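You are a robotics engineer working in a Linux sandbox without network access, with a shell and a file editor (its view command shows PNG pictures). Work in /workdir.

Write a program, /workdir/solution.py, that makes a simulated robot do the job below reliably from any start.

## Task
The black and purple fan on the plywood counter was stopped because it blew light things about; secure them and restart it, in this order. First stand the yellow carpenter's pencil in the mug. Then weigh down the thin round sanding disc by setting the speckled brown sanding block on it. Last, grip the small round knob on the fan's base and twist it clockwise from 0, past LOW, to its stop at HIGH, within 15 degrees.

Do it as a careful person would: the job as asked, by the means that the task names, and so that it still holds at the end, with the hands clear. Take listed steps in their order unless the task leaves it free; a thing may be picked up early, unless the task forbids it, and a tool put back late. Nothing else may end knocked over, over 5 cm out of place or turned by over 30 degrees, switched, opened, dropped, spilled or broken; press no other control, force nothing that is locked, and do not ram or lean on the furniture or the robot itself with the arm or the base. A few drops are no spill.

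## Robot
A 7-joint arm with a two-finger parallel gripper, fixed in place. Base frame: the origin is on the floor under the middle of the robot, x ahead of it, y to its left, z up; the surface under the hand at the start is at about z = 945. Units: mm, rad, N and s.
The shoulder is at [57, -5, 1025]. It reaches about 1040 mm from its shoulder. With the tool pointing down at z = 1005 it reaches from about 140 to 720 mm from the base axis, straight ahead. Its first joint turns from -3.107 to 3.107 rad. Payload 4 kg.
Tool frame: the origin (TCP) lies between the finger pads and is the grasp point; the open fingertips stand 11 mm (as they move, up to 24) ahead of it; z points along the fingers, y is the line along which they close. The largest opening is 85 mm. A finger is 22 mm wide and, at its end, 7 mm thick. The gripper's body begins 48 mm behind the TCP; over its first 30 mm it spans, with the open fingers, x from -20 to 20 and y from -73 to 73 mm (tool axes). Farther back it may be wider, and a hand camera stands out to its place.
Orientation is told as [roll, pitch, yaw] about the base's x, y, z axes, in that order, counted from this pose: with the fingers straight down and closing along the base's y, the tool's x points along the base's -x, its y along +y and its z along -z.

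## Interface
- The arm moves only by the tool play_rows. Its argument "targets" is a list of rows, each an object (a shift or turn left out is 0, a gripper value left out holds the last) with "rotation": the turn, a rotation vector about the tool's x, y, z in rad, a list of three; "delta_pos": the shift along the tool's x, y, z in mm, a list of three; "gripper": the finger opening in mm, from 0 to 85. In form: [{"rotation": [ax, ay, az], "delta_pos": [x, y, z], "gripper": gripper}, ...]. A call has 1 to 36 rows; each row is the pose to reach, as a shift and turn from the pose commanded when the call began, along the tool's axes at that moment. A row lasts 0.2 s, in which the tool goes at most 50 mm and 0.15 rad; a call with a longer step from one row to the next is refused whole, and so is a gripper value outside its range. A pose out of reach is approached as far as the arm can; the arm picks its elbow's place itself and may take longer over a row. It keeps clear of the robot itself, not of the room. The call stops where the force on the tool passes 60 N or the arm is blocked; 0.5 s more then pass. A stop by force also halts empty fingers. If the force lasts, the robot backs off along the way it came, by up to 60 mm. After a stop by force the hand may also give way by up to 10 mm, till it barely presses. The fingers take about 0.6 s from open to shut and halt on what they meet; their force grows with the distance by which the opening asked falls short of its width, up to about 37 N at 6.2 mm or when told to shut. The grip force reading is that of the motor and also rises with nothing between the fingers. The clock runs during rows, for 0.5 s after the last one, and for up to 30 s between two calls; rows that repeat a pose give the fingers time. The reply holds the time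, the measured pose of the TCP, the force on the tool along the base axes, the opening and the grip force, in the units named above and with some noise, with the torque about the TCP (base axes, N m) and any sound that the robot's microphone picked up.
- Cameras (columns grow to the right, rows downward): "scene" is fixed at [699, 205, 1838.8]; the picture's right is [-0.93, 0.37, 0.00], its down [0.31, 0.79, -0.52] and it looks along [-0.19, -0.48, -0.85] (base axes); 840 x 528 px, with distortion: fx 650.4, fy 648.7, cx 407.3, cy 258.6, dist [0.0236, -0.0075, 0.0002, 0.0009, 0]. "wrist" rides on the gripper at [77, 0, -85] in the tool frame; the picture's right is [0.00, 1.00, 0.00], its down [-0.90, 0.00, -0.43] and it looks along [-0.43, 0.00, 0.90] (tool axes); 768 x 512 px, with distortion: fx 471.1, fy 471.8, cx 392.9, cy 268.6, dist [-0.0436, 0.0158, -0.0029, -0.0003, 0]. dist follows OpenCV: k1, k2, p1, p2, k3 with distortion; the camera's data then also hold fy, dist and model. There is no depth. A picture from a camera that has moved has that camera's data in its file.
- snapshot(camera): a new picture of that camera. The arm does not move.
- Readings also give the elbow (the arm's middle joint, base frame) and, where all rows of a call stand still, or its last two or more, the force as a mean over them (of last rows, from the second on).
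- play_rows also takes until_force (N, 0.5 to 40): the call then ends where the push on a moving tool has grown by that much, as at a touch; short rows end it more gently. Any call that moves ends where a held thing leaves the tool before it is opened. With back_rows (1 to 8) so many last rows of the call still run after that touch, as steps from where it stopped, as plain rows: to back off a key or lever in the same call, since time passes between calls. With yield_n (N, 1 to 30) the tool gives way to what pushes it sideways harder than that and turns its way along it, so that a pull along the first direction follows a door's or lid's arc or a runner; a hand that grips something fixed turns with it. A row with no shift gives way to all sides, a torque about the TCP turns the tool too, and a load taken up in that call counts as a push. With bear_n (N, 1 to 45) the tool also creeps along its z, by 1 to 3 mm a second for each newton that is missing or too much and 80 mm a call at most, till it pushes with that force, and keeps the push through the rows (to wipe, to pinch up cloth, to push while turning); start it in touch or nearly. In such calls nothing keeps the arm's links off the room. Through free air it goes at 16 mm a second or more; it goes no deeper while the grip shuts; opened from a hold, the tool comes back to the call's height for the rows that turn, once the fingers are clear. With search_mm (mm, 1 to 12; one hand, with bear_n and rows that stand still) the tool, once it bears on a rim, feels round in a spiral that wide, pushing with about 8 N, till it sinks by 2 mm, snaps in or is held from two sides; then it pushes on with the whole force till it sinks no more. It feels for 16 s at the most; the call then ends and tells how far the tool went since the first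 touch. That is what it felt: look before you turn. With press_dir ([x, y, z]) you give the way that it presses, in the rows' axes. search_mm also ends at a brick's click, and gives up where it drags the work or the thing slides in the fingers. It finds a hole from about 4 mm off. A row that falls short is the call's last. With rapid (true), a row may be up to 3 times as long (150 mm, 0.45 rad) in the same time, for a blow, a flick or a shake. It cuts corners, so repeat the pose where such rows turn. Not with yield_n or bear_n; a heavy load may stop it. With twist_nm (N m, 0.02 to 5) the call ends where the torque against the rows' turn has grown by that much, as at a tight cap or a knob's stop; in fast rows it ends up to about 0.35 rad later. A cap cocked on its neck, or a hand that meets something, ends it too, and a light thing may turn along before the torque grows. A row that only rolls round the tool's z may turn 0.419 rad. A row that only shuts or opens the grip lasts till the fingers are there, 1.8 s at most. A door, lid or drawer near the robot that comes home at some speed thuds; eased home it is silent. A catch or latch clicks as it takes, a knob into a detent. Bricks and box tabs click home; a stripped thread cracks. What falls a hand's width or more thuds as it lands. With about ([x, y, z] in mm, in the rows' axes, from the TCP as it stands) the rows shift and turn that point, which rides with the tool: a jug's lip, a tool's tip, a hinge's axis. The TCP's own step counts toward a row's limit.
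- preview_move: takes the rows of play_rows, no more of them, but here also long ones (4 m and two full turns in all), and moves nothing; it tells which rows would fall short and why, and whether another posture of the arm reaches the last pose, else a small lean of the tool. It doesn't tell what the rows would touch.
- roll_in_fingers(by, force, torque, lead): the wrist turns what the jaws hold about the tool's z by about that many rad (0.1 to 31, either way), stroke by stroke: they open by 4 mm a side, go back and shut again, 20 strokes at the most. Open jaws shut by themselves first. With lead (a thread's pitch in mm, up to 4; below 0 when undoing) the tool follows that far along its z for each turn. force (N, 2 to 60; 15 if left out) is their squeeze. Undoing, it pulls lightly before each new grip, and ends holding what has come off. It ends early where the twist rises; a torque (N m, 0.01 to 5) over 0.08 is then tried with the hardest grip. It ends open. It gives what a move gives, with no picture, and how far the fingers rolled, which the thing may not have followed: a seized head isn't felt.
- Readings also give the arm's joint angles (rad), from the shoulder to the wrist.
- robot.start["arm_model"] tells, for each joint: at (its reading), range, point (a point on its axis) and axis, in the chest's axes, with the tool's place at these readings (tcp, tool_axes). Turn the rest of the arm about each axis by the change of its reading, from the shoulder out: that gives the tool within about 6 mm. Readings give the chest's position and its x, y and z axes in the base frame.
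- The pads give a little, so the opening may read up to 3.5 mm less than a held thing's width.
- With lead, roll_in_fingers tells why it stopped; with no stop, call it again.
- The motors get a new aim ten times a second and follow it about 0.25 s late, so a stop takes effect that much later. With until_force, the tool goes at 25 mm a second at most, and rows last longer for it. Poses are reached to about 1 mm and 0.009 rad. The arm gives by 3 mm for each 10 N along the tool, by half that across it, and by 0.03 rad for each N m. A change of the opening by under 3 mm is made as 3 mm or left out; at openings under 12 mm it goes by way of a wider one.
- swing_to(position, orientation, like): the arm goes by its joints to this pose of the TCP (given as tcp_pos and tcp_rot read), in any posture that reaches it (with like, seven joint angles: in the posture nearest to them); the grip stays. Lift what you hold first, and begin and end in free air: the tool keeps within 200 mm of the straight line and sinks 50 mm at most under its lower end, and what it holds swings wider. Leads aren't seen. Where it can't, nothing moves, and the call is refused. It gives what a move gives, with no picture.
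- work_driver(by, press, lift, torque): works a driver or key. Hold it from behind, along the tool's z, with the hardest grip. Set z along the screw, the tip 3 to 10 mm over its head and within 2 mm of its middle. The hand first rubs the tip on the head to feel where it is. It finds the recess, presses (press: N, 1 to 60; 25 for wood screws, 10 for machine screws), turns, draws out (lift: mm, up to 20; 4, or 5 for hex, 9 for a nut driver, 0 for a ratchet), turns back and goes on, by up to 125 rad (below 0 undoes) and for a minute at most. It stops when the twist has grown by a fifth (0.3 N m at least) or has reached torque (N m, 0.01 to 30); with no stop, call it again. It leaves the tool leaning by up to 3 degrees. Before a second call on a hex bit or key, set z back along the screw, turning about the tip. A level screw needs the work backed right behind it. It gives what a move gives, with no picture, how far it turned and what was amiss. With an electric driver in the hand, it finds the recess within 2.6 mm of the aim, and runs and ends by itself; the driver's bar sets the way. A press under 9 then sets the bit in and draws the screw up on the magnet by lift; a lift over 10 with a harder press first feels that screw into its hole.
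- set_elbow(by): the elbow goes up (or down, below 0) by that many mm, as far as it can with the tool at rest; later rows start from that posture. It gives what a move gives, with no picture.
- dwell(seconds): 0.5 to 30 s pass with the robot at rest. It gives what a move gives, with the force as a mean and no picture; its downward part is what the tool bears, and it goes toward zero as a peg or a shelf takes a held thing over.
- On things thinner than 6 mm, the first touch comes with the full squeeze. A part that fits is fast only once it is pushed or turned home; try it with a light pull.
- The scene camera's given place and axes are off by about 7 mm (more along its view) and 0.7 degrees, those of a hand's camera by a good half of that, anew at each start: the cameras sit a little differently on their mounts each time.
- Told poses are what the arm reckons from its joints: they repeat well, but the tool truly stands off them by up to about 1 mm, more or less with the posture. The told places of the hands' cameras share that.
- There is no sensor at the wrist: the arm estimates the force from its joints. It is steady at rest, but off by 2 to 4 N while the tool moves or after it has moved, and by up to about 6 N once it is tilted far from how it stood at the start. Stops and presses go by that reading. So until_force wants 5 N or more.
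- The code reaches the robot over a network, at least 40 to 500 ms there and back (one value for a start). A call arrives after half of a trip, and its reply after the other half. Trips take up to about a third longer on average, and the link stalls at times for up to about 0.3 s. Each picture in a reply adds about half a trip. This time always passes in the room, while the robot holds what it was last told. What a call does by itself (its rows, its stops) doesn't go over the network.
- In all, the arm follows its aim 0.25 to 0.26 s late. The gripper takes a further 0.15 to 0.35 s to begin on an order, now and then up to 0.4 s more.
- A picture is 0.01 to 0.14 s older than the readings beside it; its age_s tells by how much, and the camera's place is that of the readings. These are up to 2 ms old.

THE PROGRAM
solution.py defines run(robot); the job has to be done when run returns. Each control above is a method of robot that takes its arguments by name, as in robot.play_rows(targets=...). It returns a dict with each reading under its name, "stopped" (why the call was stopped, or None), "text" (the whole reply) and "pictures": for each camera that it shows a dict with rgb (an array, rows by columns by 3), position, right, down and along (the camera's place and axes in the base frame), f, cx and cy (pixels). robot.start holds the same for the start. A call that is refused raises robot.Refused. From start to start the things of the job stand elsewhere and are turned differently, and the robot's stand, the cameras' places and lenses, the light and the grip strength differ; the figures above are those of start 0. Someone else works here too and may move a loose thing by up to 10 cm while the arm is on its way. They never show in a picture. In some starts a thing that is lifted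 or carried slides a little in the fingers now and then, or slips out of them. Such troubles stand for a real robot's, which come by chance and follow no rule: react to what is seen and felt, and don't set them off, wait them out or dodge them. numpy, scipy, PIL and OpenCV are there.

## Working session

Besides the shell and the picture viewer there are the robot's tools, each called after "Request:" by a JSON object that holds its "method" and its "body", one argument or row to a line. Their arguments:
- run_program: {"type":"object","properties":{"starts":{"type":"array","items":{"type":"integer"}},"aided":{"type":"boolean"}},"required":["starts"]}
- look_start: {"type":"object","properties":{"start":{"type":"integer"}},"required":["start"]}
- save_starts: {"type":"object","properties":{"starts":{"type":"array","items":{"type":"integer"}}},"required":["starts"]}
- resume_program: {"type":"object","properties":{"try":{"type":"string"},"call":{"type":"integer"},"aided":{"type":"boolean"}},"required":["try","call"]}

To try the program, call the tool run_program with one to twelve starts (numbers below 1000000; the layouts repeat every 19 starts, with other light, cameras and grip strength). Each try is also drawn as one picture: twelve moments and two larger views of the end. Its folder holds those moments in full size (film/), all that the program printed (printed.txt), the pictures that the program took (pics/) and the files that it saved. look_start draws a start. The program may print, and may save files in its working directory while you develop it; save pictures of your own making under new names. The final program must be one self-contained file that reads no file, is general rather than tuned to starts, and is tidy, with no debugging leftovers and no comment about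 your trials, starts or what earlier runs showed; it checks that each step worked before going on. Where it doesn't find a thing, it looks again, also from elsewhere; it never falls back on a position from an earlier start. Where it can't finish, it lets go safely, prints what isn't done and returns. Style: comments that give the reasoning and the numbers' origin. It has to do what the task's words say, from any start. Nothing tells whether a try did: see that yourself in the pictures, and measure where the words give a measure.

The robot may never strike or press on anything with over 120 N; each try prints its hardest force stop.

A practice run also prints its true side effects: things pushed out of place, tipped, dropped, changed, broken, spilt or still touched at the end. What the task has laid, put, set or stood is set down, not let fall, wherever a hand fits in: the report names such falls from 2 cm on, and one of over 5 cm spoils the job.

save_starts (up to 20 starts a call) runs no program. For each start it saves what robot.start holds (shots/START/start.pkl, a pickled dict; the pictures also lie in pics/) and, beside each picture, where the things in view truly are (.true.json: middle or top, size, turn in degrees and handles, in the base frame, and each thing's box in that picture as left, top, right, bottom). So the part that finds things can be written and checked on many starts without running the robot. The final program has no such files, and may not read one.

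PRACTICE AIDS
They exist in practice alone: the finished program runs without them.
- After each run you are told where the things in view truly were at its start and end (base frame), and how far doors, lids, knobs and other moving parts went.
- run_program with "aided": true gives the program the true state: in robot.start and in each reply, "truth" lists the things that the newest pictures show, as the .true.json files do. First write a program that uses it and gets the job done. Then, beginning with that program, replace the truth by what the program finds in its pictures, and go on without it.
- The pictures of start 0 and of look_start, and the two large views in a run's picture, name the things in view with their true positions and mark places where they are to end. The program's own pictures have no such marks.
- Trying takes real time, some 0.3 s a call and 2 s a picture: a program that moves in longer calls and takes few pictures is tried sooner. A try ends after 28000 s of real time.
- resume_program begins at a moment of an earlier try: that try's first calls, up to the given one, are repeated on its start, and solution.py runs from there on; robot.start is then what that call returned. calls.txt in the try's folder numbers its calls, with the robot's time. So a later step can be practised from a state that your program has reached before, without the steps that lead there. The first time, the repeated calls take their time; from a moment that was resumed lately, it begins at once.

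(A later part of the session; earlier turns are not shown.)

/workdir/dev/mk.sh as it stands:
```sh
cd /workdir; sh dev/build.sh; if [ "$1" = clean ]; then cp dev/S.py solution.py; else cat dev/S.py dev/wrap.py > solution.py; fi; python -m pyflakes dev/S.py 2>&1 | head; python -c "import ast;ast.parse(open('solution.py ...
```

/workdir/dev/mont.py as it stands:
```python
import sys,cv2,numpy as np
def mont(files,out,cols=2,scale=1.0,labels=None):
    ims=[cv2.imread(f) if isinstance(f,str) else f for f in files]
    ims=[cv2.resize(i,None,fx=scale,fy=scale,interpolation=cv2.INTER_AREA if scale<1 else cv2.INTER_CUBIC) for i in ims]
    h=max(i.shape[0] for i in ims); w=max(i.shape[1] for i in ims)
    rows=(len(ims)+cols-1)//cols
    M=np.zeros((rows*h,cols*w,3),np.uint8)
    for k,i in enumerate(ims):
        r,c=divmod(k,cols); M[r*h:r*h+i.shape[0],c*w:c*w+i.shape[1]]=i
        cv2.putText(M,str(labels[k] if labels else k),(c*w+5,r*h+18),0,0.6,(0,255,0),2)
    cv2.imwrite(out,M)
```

```bash
cd /workdir && cat src/a_base.py src/b_vision.py
```

```text
"""Stand the pencil in the mug, set the sanding block on the disc, turn the fan to HIGH.

The scene camera tells roughly where things are. The wrist camera measures each
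one again just before the hand acts on it, and checks the result afterwards.
Units are mm, rad, N and s; places are in the base frame unless said otherwise.
"""
import functools
import heapq
import itertools
from collections import namedtuple

import cv2
import numpy as np
from scipy.spatial import ConvexHull
from scipy.spatial.transform import Rotation

deg = np.radians
UP = np.array([0.0, 0.0, 1.0])

COUNTER = 945.0                                 # height of the counter, as given

# Sizes of the things, measured on them.
PENCIL = np.array([150.0, 15.0, 7.0])           # the yellow part
PENCIL_POINT = 22.0                             # bare wood and lead beyond it, at one end
BLOCK = np.array([110.0, 62.0, 30.0])
DISC_RADIUS, DISC_THICKNESS = 62.5, 2.0
MUG_RADIUS, MUG_BORE, MUG_HEIGHT, MUG_FLOOR = 39.0, 35.0, 95.0, 8.0
MUG_HANDLE, MUG_HANDLE_TOP = 77.0, 80.0         # how far out the handle goes, and how high
PAD_SIDE = 37.5, 5.45                           # the light strip on the side of a finger's pad

# The fan, measured in its own axes: from the counter under the knob, x to its back, y to the left.
FAN_BASE, FAN_MIDDLE = np.array([196.0, 192.0, 30.0]), 62.0
FAN_PIVOT, FAN_HUB = np.array([58.0, 0.0, 256.0]), np.array([20.0, 0.0, 275.0])
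FAN_RADIUS, FAN_HUB_RADIUS = 141.0, 28.0
FAN_TILT = deg(27)                              # the head leans back by this much
KNOB_WIDTH = 28.0
KNOB_WAIST, KNOB_TOP = 54.0, 57.0               # heights
POINTER, POINTER_MIDDLE = (11.0, 3.5), 8.0      # the white bar on the knob, and its way from the axis
POINTER_AT_HIGH = deg(-60)                      # it is at +60 degrees at 0, and at 0 at LOW

# Where a thing is: the middle of its footprint, and the heading of its length,
# of the mug's handle or of the fan's back.
Spot = namedtuple("Spot", "at yaw")
Pose = namedtuple("Pose", "p R")                # TCP, and the tool's axes as columns
# The pencil in the tool frame: the point that is pinched, its direction in the
# plane of the pads, and its length from there to the far end of the yellow part.
Hold = namedtuple("Hold", "pinch angle length")


class Unfinished(Exception):
    """The job can't go on; the message says why."""


class Slipped(Exception):
    """What the hand held has left the fingers."""


# ---------------------------------------------------------------- geometry

def heading(angle):
    angle = np.asarray(angle, float)
    return np.stack([np.cos(angle), np.sin(angle), np.zeros_like(angle)], -1)


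def pad_direction(angle):
    """A direction in the plane of the pads, counted from the tool's x toward its z."""
    return heading(angle)[..., [0, 2, 1]]


def bearing(v):
    return np.arctan2(v[1], v[0])


def wrap(angle, period=2 * np.pi):
    return (angle + period / 2) % period - period / 2


def turn(vector):
    return Rotation.from_rotvec(vector).as_matrix()


def turn_between(a, b):
    """Rotation vector that takes the axes a to the axes b, told in the axes a."""
    return Rotation.from_matrix(a.T @ b).as_rotvec()


def tool_axes(azimuth, lean):
    """Fingers that close level and lean from straight down toward the azimuth.

    The camera is on the azimuth's side: on top of the hand if the lean is
    positive, under it if it is negative.
    """
    x = np.cos(lean) * heading(azimuth) + np.sin(lean) * UP
    z = np.sin(lean) * heading(azimuth) - np.cos(lean) * UP
    return np.column_stack([x, np.cross(z, x), z])


def backed(pose, by):
    return Pose(pose.p - by * pose.R[:, 2], pose.R)


def raised(pose, by):
    return Pose(pose.p + by * UP, pose.R)


# ---------------------------------------------------------------- pictures

CAMERA_PLACE = np.array([77.0, 0.0, -85.0])     # the wrist camera in the tool frame, as given
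CAMERA_PITCH = np.arctan2(0.43, 0.90)           # its view leans toward the fingers
SPHERE = np.array([v / np.linalg.norm(v) for v in itertools.product((-1, 0, 1), repeat=3) if any(v)])


def ramp(x, zero, one):
    return np.clip((x - zero) / (one - zero), 0, 1)


def blur(image, sigma):
    return cv2.GaussianBlur(image.astype(np.float32), (0, 0), sigma)


class Picture:
    """A camera picture, as layers that tell how much each pixel looks like each thing."""

    def __init__(self, data, shift=0.0, hidden=()):
        """shift corrects the camera's place; hidden lists balls that block its view."""
        self.place = np.array(data["position"]) + shift
        self.axes = np.array([data["right"], data["down"], data["along"]])
        self.focal = np.array([data["f"], data.get("fy", data["f"])])
        self.centre = np.array([data["cx"], data["cy"]])
        self.lens = data.get("dist", np.zeros(5))

        blocked = np.zeros(data["rgb"].shape[:2], np.uint8)
        for *middle, radius in hidden:
            rim = self.pixels(middle + (radius + 3) * SPHERE)
            if np.isfinite(rim).all():
                cv2.fillConvexPoly(blocked, cv2.convexHull(rim.astype(np.int32)), 1)

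        # Logarithms, less those of the plywood, don't depend on exposure or colour cast.
        # Grain and shadows change "light" and "warm", but leave "green" alone.
        r, g, b = np.log(blur(data["rgb"], 1) + 6).transpose(2, 0, 1)
        tone = np.array([g, r - b, 2 * g - r - b])
        # Most of what is warm in hue, and neither dark nor reddish, is plywood.
        wood = (r - b > 0.25) & (g > 3.6) & (tone[2] > -0.05) & (blocked == 0)
        tone -= np.median(tone[:, wood] if wood.any() else tone.reshape(3, -1), axis=1)[:, None, None]
        tone[:, blocked > 0] = np.nan
        light, warm, green = tone
        # Each ramp runs from the shade of the surroundings to that of the thing.
        self.layers = {
            "light": light,
            "green": green,
            "wood": ramp(np.abs(warm), 0.4, 0.25) * ramp(np.abs(green), 0.14, 0.07) * ramp(light, -1.3, -0.8),
            "pencil": ramp(green, 0.1, 0.65) * ramp(warm, -0.2, 0.1),
            "block": (ramp(self.speckle(data["rgb"]), 0.012, 0.028) * ramp(warm, -0.2, 0.0)
                      * ramp(green, -0.03, 0.13) * ramp(green, 0.4, 0.25)),
            "disc": ramp(warm, 0.2, 0.7) * ramp(green, -0.6, -0.35) * ramp(green, 0.35, 0.2),
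            "mug": ramp(green - warm, -0.1, 0.7) * ramp(light, -1.4, -0.7),
            "fan": ramp(light, 0.2, -0.5) * ramp(warm, -0.1, -0.6),
            "purple": ramp(green, -0.1, -0.35) * ramp(warm, 0.1, -0.15),
        }

    def speckle(self, rgb):
        """Contrast along its weakest direction: high on specks, low on grain and plain edges.

        The blurs scale with the distance, so that they suit specks of a millimetre or two.
        """
        per_mm = self.focal[0] * max(-self.axes[2, 2], 0.5) / max(self.place[2] - COUNTER - BLOCK[2], 100)
        dy, dx = np.gradient(blur(np.log(rgb[..., 1] + 6.0), max(0.6, per_mm)) * max(1, per_mm))
        xx, xy, yy = (blur(part, max(1.5, 2.5 * per_mm)) for part in (dx * dx, dx * dy, dy * dy))
        return blur(np.sqrt(np.maximum((xx + yy) / 2 - np.hypot((xx - yy) / 2, xy), 0)), 3 * per_mm)

    def pixels(self, points):
        """Where points appear; NaN for those behind the camera or far outside its view."""
        own = (points - self.place) @ self.axes.T
        x, y = np.moveaxis(own[..., :2] / np.maximum(own[..., 2:], 1e-3), -1, 0)
        r2 = np.where(x * x + y * y < 2.5, x * x + y * y, np.nan)
        k1, k2, p1, p2, k3 = self.lens
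        gain = 1 + r2 * (k1 + r2 * (k2 + r2 * k3)) + 2 * (p1 * y + p2 * x)
        return np.stack([x * gain + p2 * r2, y * gain + p1 * r2], -1) * self.focal + self.centre

    def read(self, layer, points):
        """A layer's values at a table of points; NaN where the camera doesn't see them."""
        where = np.nan_to_num(self.pixels(points), nan=-9).astype(np.float32)
        # remap takes fewer than 32767 rows at a time.
        return np.vstack([cv2.remap(self.layers[layer], where[row:row + 30000], None, cv2.INTER_LINEAR,
                                    borderValue=np.nan) for row in range(0, len(where), 30000)])

    def step(self, layer, points, normals, reach):
        """How much a layer falls from reach mm inside an outline to as far outside."""
        return self.read(layer, points - reach * normals) - self.read(layer, points + reach * normals)


# ---------------------------------------------------------------- fitting shapes to pictures

def mean_seen(values, share=0.5):
    """Mean of each row over what is seen, which shrinks where that is less than the share."""
    return np.nansum(values, -1) / np.maximum(np.isfinite(values).sum(-1), share * values.shape[-1])


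def ring(radius, count=40):
    """Points round a circle, and their outward normals."""
    normals = heading(np.arange(count) * 2 * np.pi / count)
    return radius * normals, normals


def frame(length, width, corner, spacing, middle=0.0):
    """Points along the sides of a rectangle, short of its corners, and their outward normals."""
    points, normals = [], []
    for side, (out, along) in enumerate(2 * [(length / 2, width / 2), (width / 2, length / 2)]):
        normal, tangent = heading([side * np.pi / 2, (side + 1) * np.pi / 2])
        for offset in np.linspace(corner - along, along - corner, max(3, int(2 * along / spacing))):
            points.append(out * normal + offset * tangent)
            normals.append(normal)
    return np.array(points) + [middle, 0, 0], np.array(normals)


def grid(*ranges):
    return np.stack(np.meshgrid(*ranges, indexing="ij"), -1).reshape(-1, len(ranges)).astype(float)


def climb(fit, guesses, step, reaches):
    """Improve the best guess on ever finer grids round it; step scales a grid to its reach."""
    guess = guesses[fit(guesses, reaches[0]).argmax()]
    offsets = grid(*[(-2, -1, 0, 1, 2) if size else (0,) for size in step]) * step
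    for reach in reaches:
        guesses = guess + offsets * reach
        scores = fit(guesses, reach)
        guess = guesses[scores >= scores.max() - 0.01 * abs(scores.max())].mean(axis=0)
    return guess


def spread(points, guesses, origin=COUNTER):
    """Points in a thing's own axes, for each guess (x, y, yaw) of where it is."""
    x, y, yaw = guesses.T[..., None]
    u, v, w = np.moveaxis(points, -1, 0)
    return np.stack(np.broadcast_arrays(x + u * np.cos(yaw) - v * np.sin(yaw),
                                        y + u * np.sin(yaw) + v * np.cos(yaw), w + origin), -1)


def fill(picture, layer, points, guesses):
    return mean_seen(picture.read(layer, spread(points, guesses)))


def speckled_top(picture, guesses, reach):
    """Specks all over the top, and not only along its edges."""
    top = np.vstack([frame(*BLOCK[:2] * size, 0, 12)[0] for size in (0.3, 0.7)]) + BLOCK[2] * UP
    return fill(picture, "block", top, guesses)


def light_rim(picture, guesses, reach):
    """A rim that is lighter than the inside, on something that stands on plywood."""
    rim, outward = ring(MUG_BORE + 1.5)
    rim, inside = (picture.read("light", spread(rim + MUG_HEIGHT * UP - inward * outward, guesses))
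                   for inward in (0, 2 + 2 * reach))
    standing = ramp(fill(picture, "wood", (MUG_RADIUS + 20) * outward[::2], guesses), 0.1, 0.4)
    return np.maximum(mean_seen(np.tanh(2 * (rim - inside))), 0) * standing


def purple_hub(picture, guesses, reach):
    """The base is nearly square; the hub, lighter than the grille all round, tells its front."""
    outward = ring(1, 12)[0] @ turn([0, FAN_TILT - np.pi / 2, 0]).T
    hub, grille = (spread(FAN_HUB + (FAN_HUB_RADIUS + by * reach) * outward, guesses) for by in (-1.5, 1.5))
    lighter = ramp(picture.read("light", hub) - picture.read("light", grille), 0.0, 0.5)
    return mean_seen(picture.read("purple", hub) * lighter, 1) ** 2


# For each thing: the outline of its foot, and its height; the turn after which it looks the
# same; the radius of a ring in its own colour; how coarse a search may be, in mm; its least
# score when it is in full view; and a mark that tells it from other things of its colour.
Look = namedtuple("Look", "outline height period core reach least mark", defaults=(None,))
LOOKS = {"pencil": Look(frame(*PENCIL[:2], 2, 5), PENCIL[2], np.pi, 4, 5.0, 0.15),
         "block": Look(frame(*BLOCK[:2], 4, 4), BLOCK[2], np.pi, 20, 7.0, 0.12, speckled_top),
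         "disc": Look(ring(DISC_RADIUS), DISC_THICKNESS, 0, 48, 7.0, 0.3),
         "mug": Look(ring(MUG_RADIUS), MUG_HEIGHT, 0, 36, 4.0, 0.09, light_rim),
         "fan": Look(frame(*FAN_BASE[:2], 18, 8, FAN_MIDDLE), FAN_BASE[2], 2 * np.pi, 25, 10.0, 0.1, purple_hub)}


def outline_steps(name, picture, guesses, reach):
    """How much the thing's layer falls across its outline, at each point and for each guess."""
    look = LOOKS[name]
    points, normals = spread(look.outline[0], guesses), spread(look.outline[1], guesses * [0, 0, 1], 0)
    # The outline runs along the foot of a side that faces the camera, else along its top.
    points[..., 2] += look.height * (((picture.place - points) * normals).sum(-1) < 0)
    return picture.step(name, points, normals, reach)


def score(name, picture, guesses, reach, marked=True):
    """How well the thing fits at each guess, from 0 to about 1. What isn't seen counts as 0."""
    scores, mark = mean_seen(outline_steps(name, picture, guesses, reach), 1), LOOKS[name].mark
    return scores * mark(picture, guesses, reach) if mark and marked else scores


def best_fit(name, picture, middle, radius, yaw=None):
    """The best guess for the named thing within the radius of the middle, and its score.

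    A thing whose yaw is about known needs no mark to be told from others.
    """
    look = LOOKS[name]
    fit = functools.partial(score, name, picture, marked=yaw is None)
    steps = np.arange(-radius, radius + 1, 1.3 * look.reach)
    places = grid(steps, steps, [0])
    places = places[np.linalg.norm(places, axis=1) <= radius] + [*middle[:2], 0]
    # Only places that show the thing's colour, with plywood round them, are worth the whole search.
    promise = (fill(picture, name, ring(look.core, 8)[0] + look.height * UP, places)
               * ramp(fill(picture, "wood", ring(120, 12)[0], places), 0.0, 0.3))
    yaws = np.arange(0, look.period or 0.1, deg(7.5)) if yaw is None else yaw + deg(np.arange(-15, 16, 5))
    count = np.clip((promise > 0.1).sum(), 50, 48000 // len(yaws))     # the cap keeps the search short
    guesses = [places[np.argsort(-promise)[:count]] + [0, 0, angle] for angle in yaws]
    scores = np.concatenate([fit(part, look.reach) for part in guesses])
    guesses, peaks = np.vstack(guesses), []
    # The coarse grid may rank them wrongly, so the four best peaks are refined, down to 1.5 pixels.
    for _ in range(4):
        guess = guesses[scores.argmax()]
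        scores[np.linalg.norm(guesses - guess, axis=1) < 2.5 * look.reach] = -1
        pixel = np.linalg.norm(picture.place - [*guess[:2], COUNTER]) / picture.focal[0]
        reaches = np.geomspace(look.reach, max(1.5 * pixel, look.reach / 4), 5)
        peaks.append(climb(fit, guess[None], [0.5, 0.5, 0.01 * bool(look.period)], reaches))
    scores = fit(np.array(peaks), 0.6 * look.reach)
    return peaks[scores.argmax()], scores.max()


def find(name, picture, middle, radius, share=0.9, yaw=None, margin=1.0):
    """Where the named thing is; None unless that share of its outline shows, at margin times its least score."""
    guess, fit = best_fit(name, picture, middle, radius, yaw)
    shown = np.isfinite(outline_steps(name, picture, guess[None], 1)).mean()
    if shown < share or fit < margin * LOOKS[name].least * shown:
        return None
    x, y, yaw = guess
    if name == "mug":
        # The handle is a pale bar with plywood beside it. One that hides behind the mug scores half.
        guesses, bar = grid([x], [y], deg(np.arange(0, 360, 5))), grid((50, 56, 62, 68), [0], [MUG_HANDLE_TOP])
        on, left, right = (fill(picture, "mug", bar + [0, side, 0], guesses) for side in (0, 15, -15))
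        yaw = guesses[(on - (left + right) / 4).argmax(), 2]
    return Spot(np.array([x, y, COUNTER]), yaw)


def find_pointer(picture, fan):
    """The knob's axis and the heading of the white bar on its top; None if that doesn't show."""
    points, normals = frame(*POINTER, 1.0, 1.2, POINTER_MIDDLE)
    ends = np.abs(normals[:, 0]) > 0.5

    def fit(guesses, reach):
        outline = spread(points + KNOB_TOP * UP, guesses), spread(normals, guesses * [0, 0, 1], 0)
        step = np.tanh(picture.step("light", *outline, reach))
        return 0.7 * mean_seen(step[:, ~ends], 1) + 0.3 * mean_seen(step[:, ends], 1)

    # The base places the knob to within 12 mm, and the pointer's travel is 60 degrees either way.
    # A white bar on black fits at nearly 1, a lone edge at about a third.
    near = np.arange(-12, 12.1, 1.0)
    guesses = grid(near, near, deg(np.arange(-78, 79, 6))) + [*fan.at[:2], fan.yaw]
    guess = climb(fit, guesses, [0.4, 0.4, 0.04], (1.6, 1.2, 0.9))
    return Spot(np.array([*guess[:2], COUNTER]), guess[2]) if fit(guess[None], 1.4)[0] > 0.65 else None


def find_standing_pencil(picture, mug):
    """The heading of a pencil that leans from inside the mug over its rim; None if there is none."""
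    guesses, scores = grid([mug.at[0]], [mug.at[1]], deg(np.arange(0, 360, 4))), 0
    # From the bottom's far edge to the rim it slopes at 51 degrees; from nearer by, more steeply.
    # It has to show both under and over the rim, which a pencil lying behind the mug can't do.
    for slope in deg([50, 58, 66, 74]):
        inside, above = (fill(picture, "pencil", np.outer(np.arange(first, last, 4), pad_direction(slope))
                              + [MUG_BORE - 3, 0, MUG_HEIGHT], guesses) for first, last in ((-40, -10), (0, 30)))
        scores = np.maximum(scores, np.sqrt(inside * above))
    return bearing((scores > 0.8 * scores.max()) @ heading(guesses[:, 2])) if scores.max() > 0.55 else None


def find_held_pencil(picture, tool, hold, width):
    """How the pencil now lies between the fingers; None if it doesn't show.

    It can only slide and turn in the plane of the pads. In each row of the
    picture its apparent width tells how far it is from the camera.
    """
    camera = (picture.place - tool.p) @ tool.R
    rays = pad_direction(deg(np.arange(122, 84, -0.25)))        # from the fingertips to the picture's top
    across = np.linspace(-14, 14, 281)                          # at 100 mm from the camera
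    rows = picture.place + (100 * rays[:, None] + np.outer(across - 0.7 * camera[1], [0, 1, 0])) @ tool.R.T
    green, middle = picture.read("green", rows), np.abs(across) < 3
    slope = np.gradient(np.nan_to_num(green), axis=1)
    apparent = (across[np.where(across > 2, slope, 0).argmin(axis=1)]
                - across[np.where(across < -2, slope, 0).argmax(axis=1)])
    start = camera * [1, 0, 1] - hold.pinch
    points = start + rays * (100 * width / np.maximum(apparent, 1))[:, None]
    yellow = np.flatnonzero(np.median(picture.read("pencil", rows)[:, middle], axis=1) > 0.3)
    if len(yellow) < 20:
        return None
    angle = np.median(np.arctan2(points[:, 2], points[:, 0])[yellow[len(yellow) // 3:]])
    on_line = yellow[np.abs(np.cross(points[yellow], pad_direction(angle))[:, 1]) < 12]
    if len(on_line) < 15:
        return None
    length = np.median(points[on_line[-5:]] @ pad_direction(angle)) + 2
    cut_off = np.isnan(green[on_line[-1]:][:6, middle]).any()
    return Hold(hold.pinch, angle, max(length, hold.length) if cut_off else length)


def camera_error(picture, tool, opening):
    """How far the wrist camera is off its told place, in the tool frame.

    The light side of each finger's pad shows at a known place in the tool frame:
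    half the finger's width out, with its middle 4.85 mm behind the pad's face.
    """
    tip = fingertip(opening)
    points, normals = frame(*PAD_SIDE, 1.0, 2.0)
    points, normals = points[:, ::-1] + [11, opening / 2 + 4.85, tip - PAD_SIDE[0] / 2], normals[:, ::-1]
    # Toward the tip the strip stands against the background, which may be of any shade.
    backed_by_finger = (points[:, 2] < tip - 12) | (normals[:, 1] < -0.5)
    points, normals = (np.vstack([part[backed_by_finger], part[backed_by_finger] * [1, -1, 1]])
                       for part in (points, normals))
    ends = np.abs(normals[:, 2]) > 0.5

    def fit(errors, reach):
        outline = tool.p + (points - errors[:, None]) @ tool.R.T
        # tanh lets a faint edge count nearly as much as a stark one. The mount is
        # off by about 4 mm each way, so a much larger error has to fit the better.
        step = np.tanh(2 * picture.step("light", outline, normals @ tool.R.T, reach))
        return mean_seen(step[:, ~ends], 0.8) + 0.3 * mean_seen(step[:, ends], 1) - 0.001 * (errors ** 2).sum(1)

    return climb(fit, grid(*3 * [np.arange(-18, 19, 1.6)]), np.full(3, 0.8), (1.2, 0.9, 0.7, 0.5))


class Eyes:
    """Takes the pictures, and learns where the wrist camera really sits."""

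    def __init__(self, robot, arm):
        self.robot, self.arm = robot, arm
        camera, tool = self.camera_pose(robot.start["pictures"]["wrist"]), arm.pose
        self.mount = Pose((camera.p - tool.p) @ tool.R, tool.R.T @ camera.R)
        self.errors = []

    @staticmethod
    def camera_pose(data):
        return Pose(np.array(data["position"]), np.array([data["right"], data["down"], data["along"]]).T)

    def snap(self, camera):
        return self.robot.snapshot(camera=camera)["pictures"][camera]

    def wrist(self, hide=True):
        """A new picture from the hand, by default with the hand and its load blanked; and the tool's pose."""
        data = self.snap("wrist")
        camera = self.camera_pose(data)
        R = camera.R @ self.mount.R.T
        tool = Pose(camera.p - R @ self.mount.p, R)
        if len(self.errors) < 5 and not self.arm.holds:     # the median of five outvotes a bad fit
            self.errors.append(camera_error(Picture(data), tool, self.arm.opening))
        balls = self.arm.balls() if hide else np.zeros((0, 4))
        hidden = np.c_[tool.p + balls[:, :3] @ R.T, balls[:, 3]]
        return Picture(data, R @ np.median(self.errors, axis=0), hidden), tool
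```

```bash
cd /workdir && cat src/c_arm.py src/d_plan.py; cat dev/wrap.py; ls runs | tail -25
```

```text
# ---------------------------------------------------------------- clearance

def fingertip(opening):
    """How far the fingertips stand ahead of the TCP.

    They swing on 57 mm links: 24 mm when nearly shut, 11 mm when fully open.
    """
    return 24.0 - 0.93 * (57.0 - np.sqrt(57.0 ** 2 - (opening / 2 - 5.0) ** 2))


def hand_balls(opening):
    """Balls (x, y, z, radius in the tool frame) that fill the hand's measured outline."""
    tip, pad = fingertip(opening), opening / 2
    side = [(x, pad + 3.5, tip - 4, 4) for x in (-7, 0, 7)]
    side += [(x, pad + 7, tip - back, 7) for x in (-5, 5) for back in (18, 30)]
    side += [(x, pad + 21, tip - 46, 10) for x in (-5, 5)]            # finger joint
    side += [(0, 55 + pad / 6, z, 13) for z in (tip - 70, tip - 92)]  # knuckle
    side += [(0, 22, z, 22) for z in (-70, -92)]                      # palm
    side += [(-42, 6, z, 17) for z in (-94, -108)]                    # box opposite the camera
    side += [(79, 10, -100, 18), (58, 28, -153, 20)]                  # camera, sensor bar
    side = np.array(side, float)
    stem = [(0, 0, -z, 39) for z in (130, 165, 200)] + [(0, 0, -z, 52) for z in (240, 275, 310)]
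    return np.vstack([side, side * [1, -1, 1, 1], stem])


def outside(excess):
    """Distance from a solid, given by how much a point exceeds each of its half sizes."""
    return np.linalg.norm(np.maximum(excess, 0), axis=1) + np.minimum(excess.max(axis=1), 0)


def box_gap(points, middle, half):
    return outside(np.abs(points - middle) - half)


def drum_gap(points, middle, axis, radius, half):
    along = (points - middle) @ axis
    across = np.linalg.norm(points - middle - along[:, None] * axis, axis=1)
    return outside(np.c_[across - radius, np.abs(along) - half])


def gap_to(name, spot, points):
    """Distance of each point from the named thing, as boxes and drums round its measured shape."""
    own = (points - spot.at) @ turn(spot.yaw * UP)
    if name == "block":
        return box_gap(own, BLOCK * UP / 2, BLOCK / 2)
    if name == "mug":
        return np.minimum(drum_gap(own, MUG_HEIGHT / 2 * UP, UP, MUG_RADIUS, MUG_HEIGHT / 2),
                          box_gap(own, [MUG_HANDLE - 20, 0, 55], [20, 8, 33]))
    if name == "pencil":                        # the part over the mug's rim; it leans along x
        return box_gap(own, [42, 0, 125], [22, 14, 30])
    own[:, 1] = np.abs(own[:, 1])               # the fan is symmetrical
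    axis = np.array([np.cos(FAN_TILT), 0.0, -np.sin(FAN_TILT)])
    return np.min([drum_gap(own, FAN_PIVOT + 8 * axis, axis, FAN_RADIUS, 48),
                   box_gap(own, [60, 0, 17], [102, 100, 18]),         # base
                   box_gap(own, [22, 107, 62], [42, 15, 30]),         # yoke, which spreads upward
                   box_gap(own, [40, 130, 120], [38, 20, 32]),
                   box_gap(own, [55, 150, 215], [32, 18, 68])], axis=0)


# ---------------------------------------------------------------- the arm

class Arm:
    """Moves the hand, and works out which postures reach a pose."""

    LEVEL = np.diag([-1.0, 1.0, -1.0])          # the tool's axes at roll = pitch = yaw = 0

    def __init__(self, robot):
        self.robot = robot
        self.reading = robot.start
        self.aim = self.pose                    # rows count from the commanded pose
        model, chest = robot.start["arm_model"], np.array(robot.start["chest position"])
        self.zero = np.array(model["at"])
        self.points = np.array(model["point"]) + chest
        self.axes = np.array(model["axis"])
        self.tool = Pose(model["tcp"] + chest, np.array(model["tool_axes"]).T)
        self.shoulder = np.append(self.points[0, :2], self.points[1, 2])
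        self.upper, self.fore, self.hand = np.linalg.norm(
            np.diff([*self.points[1::2], self.tool.p], axis=0), axis=1)
        self.limit = np.array(model["range"])[:, 1]
        self.load = np.zeros((0, 4))            # balls that fill what the hand holds

    @property
    def pose(self):
        R = Rotation.from_euler("xyz", self.reading["tcp_rot"]).as_matrix() @ self.LEVEL
        return Pose(np.array(self.reading["tcp_pos"], float), R)

    @property
    def joints(self):
        return np.array(self.reading["joint angles"], float)

    @property
    def opening(self):
        return self.reading["grip_width"]

    @property
    def holds(self):
        return len(self.load) > 0

    def balls(self):
        return np.vstack([hand_balls(self.opening), self.load])

    def skeleton(self, postures):
        """For each posture: the TCP, the tool's axes and a point on each joint."""
        postures = np.atleast_2d(postures)
        R, shift, points = np.tile(np.eye(3), (len(postures), 1, 1)), 0.0, []
        for axis, point, angles in zip(self.axes, self.points, (postures - self.zero).T):
            points.append(R @ point + shift)
            R = R @ turn(angles[:, None] * axis)
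            shift = points[-1] - R @ point
        return R @ self.tool.p + shift, R @ self.tool.R, np.stack(points, 1)

    def postures(self, pose):
        """The two elbow-up postures at this pose (wrist bent either way), or None."""
        wrist = pose.p - self.hand * pose.R[:, 2] - self.shoulder
        cosine = (wrist @ wrist - self.upper ** 2 - self.fore ** 2) / (2 * self.upper * self.fore)
        if not np.cos(self.limit[3] - 0.08) < cosine < np.cos(0.3):
            return None
        elbow, swivel = np.arccos(cosine), bearing(wrist)
        lift = (np.arctan2(np.hypot(*wrist[:2]), wrist[2])
                - np.arctan2(self.fore * np.sin(elbow), self.upper + self.fore * cosine))
        # With all joints at zero the tool points up, turned by half a turn.
        M = (turn(swivel * UP) @ turn([0, lift + elbow, 0])).T @ pose.R @ np.diag([-1.0, -1.0, 1.0])
        first, last = -np.arctan2(M[1, 2], M[0, 2]), -np.arctan2(M[2, 1], -M[2, 0])
        bend = np.arccos(np.clip(M[2, 2], -1, 1))
        return np.array([[swivel, lift, 0, elbow, first, bend, last],
                         [swivel, lift, 0, elbow, wrap(first + np.pi), -bend, wrap(last + np.pi)]])

    def track(self, poses):
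        """Postures in which to run through these poses, with their strain; or None."""
        both = [self.postures(pose) for pose in poses]
        if any(pair is None for pair in both):
            return None
        best = None
        for joints in np.unwrap(both, axis=0).transpose(1, 0, 2):
            # A post stands behind the robot on its left; the elbow may not lean far that way.
            swivel, lift = joints[0, :2]
            near_post = lift < 0 and self.upper * np.sin(lift) * np.sin(swivel) > 80
            if near_post or (np.abs(joints) > self.limit - 0.1).any():
                continue
            # Strain: twisted wrist joints, a straight wrist, a stretched elbow.
            strain = ((np.abs(joints[:, [4, 6]]).max(axis=0) / 2.5) ** 4).sum()
            strain += max(0, 1 - np.abs(joints[:, 5]).min() / 0.35)
            strain += max(0, 1.5 - joints[:, 3].min() / 0.4)
            if best is None or strain < best[1]:
                best = joints, strain
        return best

    def _take(self, reading, aim):
        """Note a reply; tells whether the aim was reached, allowing for the arm's give.

        The thinnest load is the 7 mm pencil, so fingers under 4 mm apart hold nothing.
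        """
        self.reading = reading
        reached = not reading["stopped"] and np.linalg.norm(self.pose.p - aim.p) < 8
        self.aim = aim if reached else self.pose
        if self.holds and (self.opening < 4 or "left the tool" in str(reading["stopped"])):
            self.load = self.load[:0]
            raise Slipped
        return reached

    def follow(self, poses, opening=None, **guards):
        """Run through the poses, a row each; tells whether the last one was reached."""
        for first in range(0, len(poses), 36):
            part, rows = poses[first:first + 36], []
            for pose in part:
                rows.append({"rotation": turn_between(self.aim.R, pose.R).tolist(),
                             "delta_pos": ((pose.p - self.aim.p) @ self.aim.R).tolist()})
                if opening is not None:
                    rows[-1]["gripper"] = float(opening)
            if not self._take(self.robot.play_rows(targets=rows, **guards), part[-1]):
                return False
        return True

    def move(self, pose, step=25.0, **guards):
        """Go straight to the pose, by at most step mm a row.

        A turn counts 250 mm for each rad, which keeps it under a row's 0.15 rad.
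        """
        (p, R), twist = self.aim, turn_between(self.aim.R, pose.R)
        rows = int(max(np.linalg.norm(pose.p - p), 250 * np.linalg.norm(twist)) / step) + 1
        return self.follow([Pose(p + t * (pose.p - p), R @ turn(t * twist))
                            for t in np.arange(1, rows + 1) / rows], **guards)

    def ease(self, by):
        """Rise out of a touch. In free air the reading is the commanded pose again."""
        self.move(raised(self.aim, by), step=5)
        self.aim = self.pose

    def touch(self, pose, force):
        """Go down toward the pose till something bears; tells whether it did.

        The force is only an estimate, so a stop counts once it comes twice at the same place.
        """
        last = np.inf
        for _ in range(4):
            if self.move(pose, step=2.5, until_force=force):
                return False
            if abs(self.pose.p[2] - last) < 3:
                break
            last = self.pose.p[2]
            self.ease(4)
        return True

    def grip(self, opening):
        """Set the fingers and give them 1.3 s (four rows and the pause); gives the opening reached."""
        if opening:
            self.load = self.load[:0]
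        self.follow([self.aim] * 4, opening)
        return self.opening

    def swing(self, joints, pose=None):
        """Go to this posture by the joints; tells whether it got there."""
        pose = pose or Pose(*(part[0] for part in self.skeleton(joints)[:2]))
        angles = Rotation.from_matrix(pose.R @ self.LEVEL).as_euler("xyz")
        try:
            return self._take(self.robot.swing_to(position=pose.p.tolist(), orientation=angles.tolist(),
                                                  like=joints.tolist()), pose)
        except self.robot.Refused:
            # Trace the same path by rows, feeling for whatever may be in the way. The first four
            # joints turn by 0.04 rad a row at most, which keeps within a row's 50 mm at full reach.
            change = np.abs(joints - self.joints)
            count = int((change.sum() + 1.5 * change[:4].sum()) / 0.1) + 3
            path = [Pose(*pair) for pair in zip(*self.skeleton(np.linspace(self.joints, joints, count))[:2])]
            return self.follow(path[1:-1] + [pose], until_force=20) and np.abs(joints - self.joints).max() < 1


# ---------------------------------------------------------------- planning

# One way to do a step: the poses that the hand runs through (it swings to the
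# first), the balls that fill it on the way, how much it is disliked, and its settings.
Way = namedtuple("Way", "poses balls cost how", defaults=(0.0, None))


class Planner:
    """Chooses among ways to do a step, and takes the hand there without touching anything."""

    def __init__(self, arm, spots):
        self.arm = arm
        self.spots = spots                      # where each thing was last seen
        self.middle = np.append(arm.pose.p[:2], COUNTER)    # of the things, once some are seen
        self.home = (arm.shoulder + arm.pose.p) / 2
        self.pencil_lean = None                 # heading of the pencil, once it is in the mug

    def radial(self, point):
        return bearing(point - self.arm.shoulder)

    def obstacles(self):
        """What stands up from the counter; a lying pencil and the disc pass under the hand."""
        things = {name: self.spots[name] for name in ("fan", "mug", "block") if name in self.spots}
        if self.pencil_lean is not None and "mug" in things:
            things["pencil"] = Spot(things["mug"].at, self.pencil_lean)
        return things

    def free_room(self):
        """Sides of the area known to be clear: 250 mm round the robot and the job's things."""
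        middles = [self.arm.shoulder, self.home, self.middle, *(spot.at for spot in self.spots.values())]
        return ConvexHull(np.vstack([middle + ring(250, 12)[0] for middle in middles])[:, :2]).equations

    def gaps(self, postures, balls):
        """Least clearance of the hand, filled by these balls, and the forearm from each obstacle."""
        p, R, points = self.arm.skeleton(postures)
        hand = p[:, None] + balls[:, :3] @ R.transpose(0, 2, 1)
        forearm = np.linspace(points[:, 3], points[:, 5], 6, axis=1)
        middles = np.concatenate([hand, forearm], axis=1).reshape(-1, 3)
        radii = np.tile(np.append(balls[:, 3], np.full(6, 52.0)), len(p))   # 52: the forearm's radius
        gaps = {name: gap_to(name, spot, middles) for name, spot in self.obstacles().items()}
        gaps["counter"] = middles[:, 2] - COUNTER
        sides = self.free_room()
        gaps["room"] = -(middles[:, :2] @ sides[:, :2].T + sides[:, 2]).max(axis=1)
        return {name: (gap - radii).min() for name, gap in gaps.items()}

    def rank(self, ways, ignore=(), least=4.0):
        """The ways that the arm can take, best first, as (cost, way, first posture).

        Less than 30 mm of clearance weighs most; then come strain, a wrist that
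        strays from the known area, and a long way there.
        """
        middle = np.mean([self.home, *(spot.at for spot in self.spots.values())], axis=0)
        ranked = []
        for way in ways:
            track = self.arm.track(way.poses)
            if track is None:
                continue
            joints, strain = track
            gap = min(gap for name, gap in self.gaps(joints, way.balls).items()
                      if name not in (*ignore, "counter"))
            if gap >= least:
                stray = np.linalg.norm((backed(way.poses[-1], self.arm.hand).p - middle)[:2])
                cost = (way.cost + strain + 5 * max(0, 1 - gap / 30) ** 2 + max(0, stray - 300) / 150
                        + 0.08 * np.abs(joints[0] - self.arm.joints).max())
                ranked.append((cost, way, joints[0]))
        return sorted(ranked, key=lambda entry: entry[0])

    def is_free(self, start, end, wanted):
        """Whether the straight swing between two postures keeps the wanted clearances."""
        postures = np.linspace(start, end, int(np.abs(end - start).max() / 0.05) + 2)
        path = self.arm.skeleton(postures)[0]
        along = path[-1] - path[0]
        share = np.clip((path - path[0]) @ along / (along @ along + 1), 0, 1)
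        aside = np.linalg.norm(path - path[0] - share[:, None] * along, axis=1)
        # Stay inside the 200 and 50 mm bounds of swing_to, so that it has no cause for a detour.
        if aside.max() > 170 or path[:, 2].min() < path[[0, -1], 2].min() - 35:
            return False
        return all(gap >= wanted[name] for name, gap in self.gaps(postures, self.arm.balls()).items())

    def route(self, goal):
        """The shortest chain of free swings to a posture, over raised postures in between.

        Swings keep 45 mm from everything, which covers the scene camera's error, or
        as much as their ends do. The hand goes no higher than it does to pass the fan.
        """
        start, rng = self.arm.joints, np.random.default_rng(0)
        ends = [self.gaps(joints, self.arm.balls()) for joints in (start, goal)]
        wanted = {name: min(45, ends[0][name] - 3, ends[1][name] - 3) for name in ends[0]}
        vias = start + rng.uniform(-0.1, 1.1, (120, 7)) * (goal - start) + rng.normal(0, 0.15, (120, 7))
        vias[:, 1:4] = rng.uniform([-0.1, 0, 0.8], [0.6, 0, 2.3], (120, 3))
        lifts = np.outer([0.06, 0.12, 0.25], np.eye(7)[1])          # the shoulder alone lifts the hand
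        vias = np.vstack([vias, start - lifts, (start + goal) / 2 - lifts, goal - lifts])
        vias = vias[(np.abs(vias) < self.arm.limit - 0.1).all(axis=1) & (self.arm.skeleton(vias)[0][:, 2] < 1380)]
        nodes = [start, goal, *(via for via in vias if self.is_free(via, via, wanted))]
        length = np.abs(np.array(nodes)[:, None] - nodes).max(axis=2) + 0.3
        if self.arm.holds:                      # a load is carried low, so that it can't fall far
            heights = self.arm.skeleton(nodes)[0][:, 2]
            length += np.maximum(heights - heights[:2].max(), 0) / 100
        queue, reached = [(0.0, 0.0, [0])], set()
        while queue:
            _, so_far, chain = heapq.heappop(queue)
            last = chain[-1]
            if last in reached or (last and not self.is_free(nodes[chain[-2]], nodes[last], wanted)):
                continue
            if last == 1:
                return [nodes[index] for index in chain[1:]]
            reached.add(last)
            for index in set(range(len(nodes))) - reached:
                further = so_far + length[last, index]
                heapq.heappush(queue, (further + length[index, 1] * (index != 1), further, chain + [index]))
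        return None

    def take(self, ways, **limits):
        """Go to the beginning of the best way that can be reached, and give that way."""
        for _, way, joints in self.rank(ways, **limits)[:8]:
            route = self.route(joints)
            if route and all(self.arm.swing(via) for via in route[:-1]) and self.arm.swing(joints, way.poses[0]):
                return way
        return None




# ---- development logging
import pickle as _pk, traceback as _tb, builtins as _bi, time as _tm
_inner = run
_lines = []
_depth = [0]
def _f(x):
    if isinstance(x, (np.ndarray, float, np.floating)): return np.array2string(np.asarray(x), precision=2 if np.abs(x).max(initial=0) < 7 else 1, suppress_small=True, max_line_width=200)
    if isinstance(x, Way): return 'Way' + _f(np.array(x.how if x.how is not None else 0.0)) + _f(x.poses[0].p)
    if isinstance(x, Spot): return 'Spot' + _f(np.r_[x.at[:2], np.degrees(x.yaw)])
    if isinstance(x, Hold): return 'Hold' + _f(np.r_[np.degrees(x.angle), x.length])
    if isinstance(x, tuple): return '(' + ' '.join(map(_f, x)) + ')'
    if isinstance(x, (str, bool, np.bool_, int, type(None))): return str(x)
    return '.'
def print(*a):
    _lines.append('  ' * _depth[0] + ' '.join(map(_f, a)))
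    if a and str(a[0]).startswith(('Stopped', 'The ')): _bi.print(*a)
_truth = {}
def _trace(owner, name, head=False):
    f = getattr(owner, name) if owner else globals()[name]
    def g(*a, **k):
        if head: print('>', name, *[x for x in a if isinstance(x, str)]); _depth[0] += 1
        try: r = f(*a, **k)
        except Slipped: print('SLIPPED'); raise
        finally: _depth[0] -= head
        extra = ''
        if name == 'best_fit':
            o = _truth.get('dial' if a[0] == 'fan' else a[0]); r2 = r
            if o:
                c = np.array(o['centre'][:2]) - (19 * heading(deg(o['yaw']))[:2] if a[0] == 'mug' else 0); extra = 'err ' + _f(r[0][:2] - c) + ' true yaw %s z %s' % (o.get('yaw'), o['centre'][2])
            print(' fit', a[0], np.r_[r[0][:2], np.degrees(r[0][2])], float(r[1]), 'shown %.2f' % np.isfinite(outline_steps(a[0], a[1], r[0][None], 1)).mean(), extra)
        elif not head or r is False: print(name, *[x for x in a if isinstance(x, str)], '->', r)
        return r
    setattr(owner, name, g) if owner else globals().__setitem__(name, g)
for _n in 'search inspect pick_pencil insert_pencil pick_block set_block plan_block turn_knob put_back withdraw'.split(): _trace(Job, _n, True)
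for _n in 'is_at close_in block_lies'.split(): _trace(Job, _n)
for _n in 'best_fit find_pointer find_standing_pencil find_held_pencil camera_error'.split(): _trace(None, _n)
_trace(Planner, 'take')
class _Log:
    def __init__(s, robot): s._r = robot; s.start = robot.start; s.Refused = robot.Refused; s.log = [('start', {}, robot.start)]
    def __getattr__(s, name):
        def call(**kw):
            try: r = getattr(s._r, name)(**kw)
            except s._r.Refused as e:
                print('REFUSED', name, str(e)[:60], 'from', np.array([r for _, _, r in s.log if 'joint angles' in r][-1]['joint angles']), 'to', np.array(kw.get('like', 0.)), np.array(kw.get('position', 0.))); raise
            s.log.append((name, kw, r)); n = len(s.log) - 1
            for o in r.get('truth', []) if r.get('pictures') else []: _truth[o['name'].split()[-1]] = o
            extra = [l[:60] for l in r['text'].split('\n') if l.startswith('heard')]
            if name == 'snapshot': print('#', n, kw['camera'])
            elif r['stopped'] or extra: print('#', n, name, 't', r.get('time'), 'z', r['tcp_pos'][2], str(r['stopped'])[:60], str(extra))
            elif name == 'swing_to': print('#', n, 'swing t', r['time'], np.array(r['joint angles']))
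            elif 'gripper' in kw.get('targets', [{}])[0]: print('#', n, 'grip', r['grip_width'], np.array(r['contact_force']))
            return r
        return call
def run(robot):
    w = _Log(robot)
    try: _inner(w)
    except Exception: print(_tb.format_exc()); _bi.print('CRASH', _tb.format_exc()[-300:])
    for name, kw, r in w.log:
        for p in r.get('pictures', {}).values():
            p['png'] = cv2.imencode('.png', p['rgb'])[1]; p['rgb'] = None
    _pk.dump(w.log, open('log.pkl', 'wb')); open('out.txt', 'w').write('\n'.join(_lines) + '\n')
027_start225
027_start226
027_start227
027_start235
028_start224
029_start219
030_start300
030_start301
030_start302
030_start303
030_start304
030_start305
030_start306
030_start307
030_start308
031_start309
031_start310
031_start311
031_start312
031_start313
031_start314
031_start315
031_start316
031_start317
031_start318
```

```bash
cd /workdir && sh dev/mk.sh && cat dev/logs.py dev/g5.py dev/sum.sh; ls runs/031_start314 runs/031_start314/pics | head -30
```

```text
python3.13: No module named pyflakes
1286 dev/S.py
import sys,glob,pickle; sys.path.insert(0,'/workdir/dev')
import numpy as np,cv2
from mont import mont
def pics(run):
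    out=[]
    for n,(name,kw,r) in enumerate(pickle.load(open(f'{run}/log.pkl','rb'))):
        for c,p in r.get('pictures',{}).items():
            p=dict(p); p['rgb']=cv2.imdecode(p['png'],1); out.append((n,c,p,r))
    return out
if __name__=='__main__':
    run=sorted(glob.glob('/workdir/runs/*'+sys.argv[1]))[-1]; P=pics(run)
    if len(sys.argv)>3: P=[p for p in P if p[0] in map(int,sys.argv[3].split(','))]
    else: P=[p for p in P if p[1]=='wrist'][1:]
    s=float(sys.argv[2]); mont([p[2]['rgb'][...,::-1] for p in P],'/workdir/dev/m1.png',min(len(P),int(1900/(768*s))),s,[p[0] for p in P])
from ev import *
from fake import Fake
import os
C=np.array([[d['fy'],d['cy'],*d['rgb'].shape[:2]] for d in (pickle.load(open(f'/workdir/shots/{i}/start.pkl','rb'))['pictures']['wrist'] for i in os.listdir('/workdir/shots'))])
up=np.degrees(np.arctan(C[:,1]/C[:,0])); print('upper half fov',np.percentile(up,[0,5,50,95,100]).round(1))
j=json.load(open('/workdir/runs/031_start314/pics/035_wrist.json')); print('314:',np.degrees(np.arctan(j['cy']/j['fy'])).round(1))
R=Fake(S,10); job=S.Job(R); job.spots['mug']=S.Spot(np.array([400,0,945.]),0); d=dict(R.start['pictures']['wrist']); R.start['grip_width']=13
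H=(80,65,50,40,30)
print('lean slant',H)
for lean in (10,15,25,33,42,50,58):
  for slant in (10,18):
    l=np.radians(lean); job.take_hold(S.Hold([-11,0,S.fingertip(15)]+2.5*S.pad_direction(l-np.pi/2),l,118)); row=[]
    Rm=S.tool_axes(0,l+np.radians(slant)-np.pi/2)
    for h in H:
        pose=job.pencil_pose(Rm,h); A=Rm@job.eyes.mount.R; r=[]
        for fov in (up.min(),up.max()):
            f=d['cy']/np.tan(np.radians(fov)); d.update(position=pose.p+Rm@job.eyes.mount.p,right=A[:,0],down=A[:,1],along=A[:,2],f=f,fy=f)
            B=job.arm.balls(); P=S.Picture(d,0,np.c_[B[:,:3]@Rm.T+pose.p,B[:,3]])
            r.append(np.isfinite(S.outline_steps('mug',P,np.array([[400,0,0.]]),1)).mean())
        row.append('%.2f-%.2f(%3.0f)'%(*r,d['position'][2]-1040))
    print(lean,slant,*row)
for d in /workdir/runs/$1_*; do echo "== $(basename $d) $(tail -1 $d/calls.txt | cut -c1-40)"; grep -n "False$\|> None$\|SLIPPED\|REFUSED\|Stopped\|Traceback\|Error\|put_back\|> search" $d/out.txt | grep -v "block_lies -> False\|find_standing_pencil -> None" | tr -s ' ' | tr '\n' ';' | cut -c1-400; echo; done
runs/031_start314:
calls.txt
film
film.png
pics
printed.txt
solution.py

runs/031_start314/pics:
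000_scene.json
000_scene.png
000_wrist.json
000_wrist.png
001_scene.json
001_scene.png
004_wrist.json
004_wrist.png
006_wrist.json
006_wrist.png
009_wrist.json
009_wrist.png
011_wrist.json
011_wrist.png
015_wrist.json
015_wrist.png
019_wrist.json
019_wrist.png
030_wrist.json
030_wrist.png
035_wrist.json
```

Request:
{"method": "run_program", "body": {
  "starts": [314],
  "aided": true
}}

```text
start 314: the program ran to its end; ended at 766 s after 319 calls; force stops 0; side effects: none; picture: runs/032_start314/film.png
truly, at the start (base frame, mm): carpenter pencil middle [210.0, -398.0, 948.0], turned -124.0 degrees; mug middle [322.0, -301.0, 992.0], turned -46.0 degrees; sanding block middle [356.0, -697.0, 960.0], turned -31.0 degrees; spare sanding disc middle [588.0, -721.0, 946.0], turned 104.0 degrees; jobsite fan speed dial middle [192.0, -916.0, 995.0], turned to 0.0 degrees (shut 0.0, open 120.0)
truly, at the end (base frame, mm): carpenter pencil middle [322.0, -284.0, 1016.0], turned 22.0 degrees; mug middle [322.0, -301.0, 992.0], turned -46.0 degrees; sanding block middle [590.0, -724.0, 962.0], turned -54.0 degrees; spare sanding disc middle [588.0, -721.0, 946.0], turned 104.0 degrees; jobsite fan speed dial middle [191.0, -917.0, 995.0], turned to 120.0 degrees (shut 0.0, open 120.0)
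truly, parts that move: jobsite fan speed dial turns from 0 (shut) to 120 (open) degrees: 0 at the start, 0 to 120 on the way, 120 at the end; jobsite fan rotor turns from 0 (shut) to 360 (open) degrees: 0 at the start, 0 to 151478 on the way, 151478 at the end; jobsite fan head turns from -20 (shut) to 60 (open) degrees: 27 at the start, 27 to 27.2 on the way, 27.2 at the end; jobsite fan battery release catch turns from 0 (shut) to 14 (open) degrees: -0 at the start, -0 to -0 on the way, -0 at the end
```

```bash
cd /workdir && grep -n "insert_pencil\|is_at\|fit mug\|snapshot\|wrist\|put_back\|pick_pencil\|find_held\|take" runs/032_start314/out.txt | cut -c1-170 | head -90
```

```text
5: fit mug [ 322.7 -292.8    0. ] 0.14 shown 1.00 err [13.9 -5.5] true yaw -46.0 z 992.0
9:  take -> Way0.[ 155.2 -714.7 1183.4]
10:  # 3 wrist
13:   fit mug [ 177.9 -328.4    0. ] 0. shown 0.00 err [-130.9  -41.1] true yaw -46.0 z 992.0
18:  take -> Way0.[ 337.  -607.2 1151.2]
19:  # 5 wrist
22:   fit mug [ 177.9 -328.4    0. ] 0. shown 0.00 err [-130.9  -41.1] true yaw -46.0 z 992.0
25:  take -> Way0.[ 280.3 -282.4 1168.9]
26:  # 7 wrist
28:   fit mug [ 308.4 -289.1    0. ] 0.37 shown 1.00 err [-0.4  -1.72] true yaw -46.0 z 992.0
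31:> pick_pencil
34:    take -> Way0.[ 199.8 -380.2 1168.9]
35:    # 9 wrist
38:     fit mug [ 310.3 -288.3    0. ] 0.19 shown 0.72 err [ 1.49 -0.96] true yaw -46.0 z 992.0
41:  take -> Way[ 0.   0.4 36. ][ 175.1 -450.4 1060.1]
43:  # 12 wrist
47:  # 15 wrist
49:  is_at pencil -> True
52:> insert_pencil
55:  take -> Way0.[ 305.8 -290.5 1215.5]
56:  # 23 wrist
57:  find_held_pencil -> Hold[ 27.5 118. ]
58:  # 27 wrist
59:   fit mug [ 304.3 -204.   310. ] 0.06 shown 0.57 err [-4.5 83.4] true yaw -46.0 z 992.0
60:  is_at mug -> False
61:insert_pencil -> False
65:  take -> Way0.[ 167.3 -352.7 1168.9]
66:  # 31 wrist
67:   fit mug [ 310.6 -287.7    0. ] 0.43 shown 1.00 err [ 1.8  -0.38] true yaw -46.0 z 992.0
69:> insert_pencil
72:  take -> Way0.[ 308.2 -289.1 1216.5]
73:  # 34 wrist
74:  find_held_pencil -> Hold[ 27.4 118. ]
75:  # 38 wrist
76:   fit mug [ 291.  -217.7  295. ] 0.06 shown 0.57 err [-17.8  69.6] true yaw -46.0 z 992.0
77:  is_at mug -> False
78:insert_pencil -> False
82:  take -> Way0.[ 170.  -352.3 1168.9]
83:  # 42 wrist
84:   fit mug [ 310.7 -287.9    0. ] 0.43 shown 1.00 err [ 1.87 -0.56] true yaw -46.0 z 992.0
86:> insert_pencil
89:  take -> Way0.[ 308.3 -289.3 1216.5]
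90:  # 45 wrist
91:  find_held_pencil -> Hold[ 25.1 118. ]
92:  # 49 wrist
93:   fit mug [ 320.8 -189.6  300. ] 0.06 shown 0.57 err [12.  97.7] true yaw -46.0 z 992.0
94:  is_at mug -> False
95:insert_pencil -> False
99:  take -> Way0.[ 170.  -352.5 1168.9]
100:  # 53 wrist
101:   fit mug [ 310.5 -287.9    0. ] 0.43 shown 1.00 err [ 1.73 -0.61] true yaw -46.0 z 992.0
103:> put_back
106:  take -> Way0.[ 187.1 -432.9 1052.4]
112:  take -> Way0.[ 268.3 -276.9 1168.9]
114:  # 63 wrist
115:   fit mug [ 308.2 -288.6    0. ] 0.38 shown 1.00 err [-0.58 -1.25] true yaw -46.0 z 992.0
118:> pick_pencil
121:    take -> Way0.[ 174.8 -391.1 1168.9]
122:    # 65 wrist
124:     fit mug [ 310.  -288.5    0. ] 0.12 shown 0.40 err [ 1.18 -1.17] true yaw -46.0 z 992.0
127:  take -> Way[ 0.   0.4 36. ][ 175.8 -451.5 1060.1]
129:  # 68 wrist
132:  # 71 wrist
134:  is_at pencil -> True
137:> insert_pencil
140:  take -> Way0.[ 305.6 -290.1 1215.5]
141:  # 79 wrist
142:  find_held_pencil -> Hold[ 26.3 118. ]
143:  # 83 wrist
144:   fit mug [ 305.1 -205.7  300. ] 0.06 shown 0.57 err [-3.7 81.6] true yaw -46.0 z 992.0
145:  is_at mug -> False
146:insert_pencil -> False
150:  take -> Way0.[ 167.2 -352.3 1168.9]
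151:  # 87 wrist
152:   fit mug [ 310.4 -288.4    0. ] 0.44 shown 1.00 err [ 1.61 -1.02] true yaw -46.0 z 992.0
154:> insert_pencil
157:  take -> Way0.[ 307.9 -289.8 1216. ]
158:  # 90 wrist
159:  find_held_pencil -> Hold[ 25.8 118. ]
160:  # 94 wrist
161:   fit mug [ 293.3 -217.4  295. ] 0.06 shown 0.60 err [-15.5  69.9] true yaw -46.0 z 992.0
162:  is_at mug -> False
163:insert_pencil -> False
167:  take -> Way0.[ 169.7 -352.8 1168.9]
168:  # 98 wrist
169:   fit mug [ 310.7 -288.     0. ] 0.43 shown 1.00 err [ 1.86 -0.68] true yaw -46.0 z 992.0
171:> insert_pencil
174:  take -> Way0.[ 308.1 -289.5 1215.8]
175:  # 101 wrist
176:  find_held_pencil -> Hold[ 25.9 118. ]
```

```bash
cd /workdir && grep -n "is_at mug -> True" -B3 runs/032_start314/out.txt | cut -c1-150; python dev/logs.py start314 0.8 23,27,38,49
```

```text
413-  find_held_pencil -> Hold[ 26.2 118. ]
414-  # 262 wrist
415-   fit mug [ 308.  -277.4  320. ] 0.07 shown 0.42 err [-0.8  9.9] true yaw -46.0 z 992.0
416:  is_at mug -> True
```

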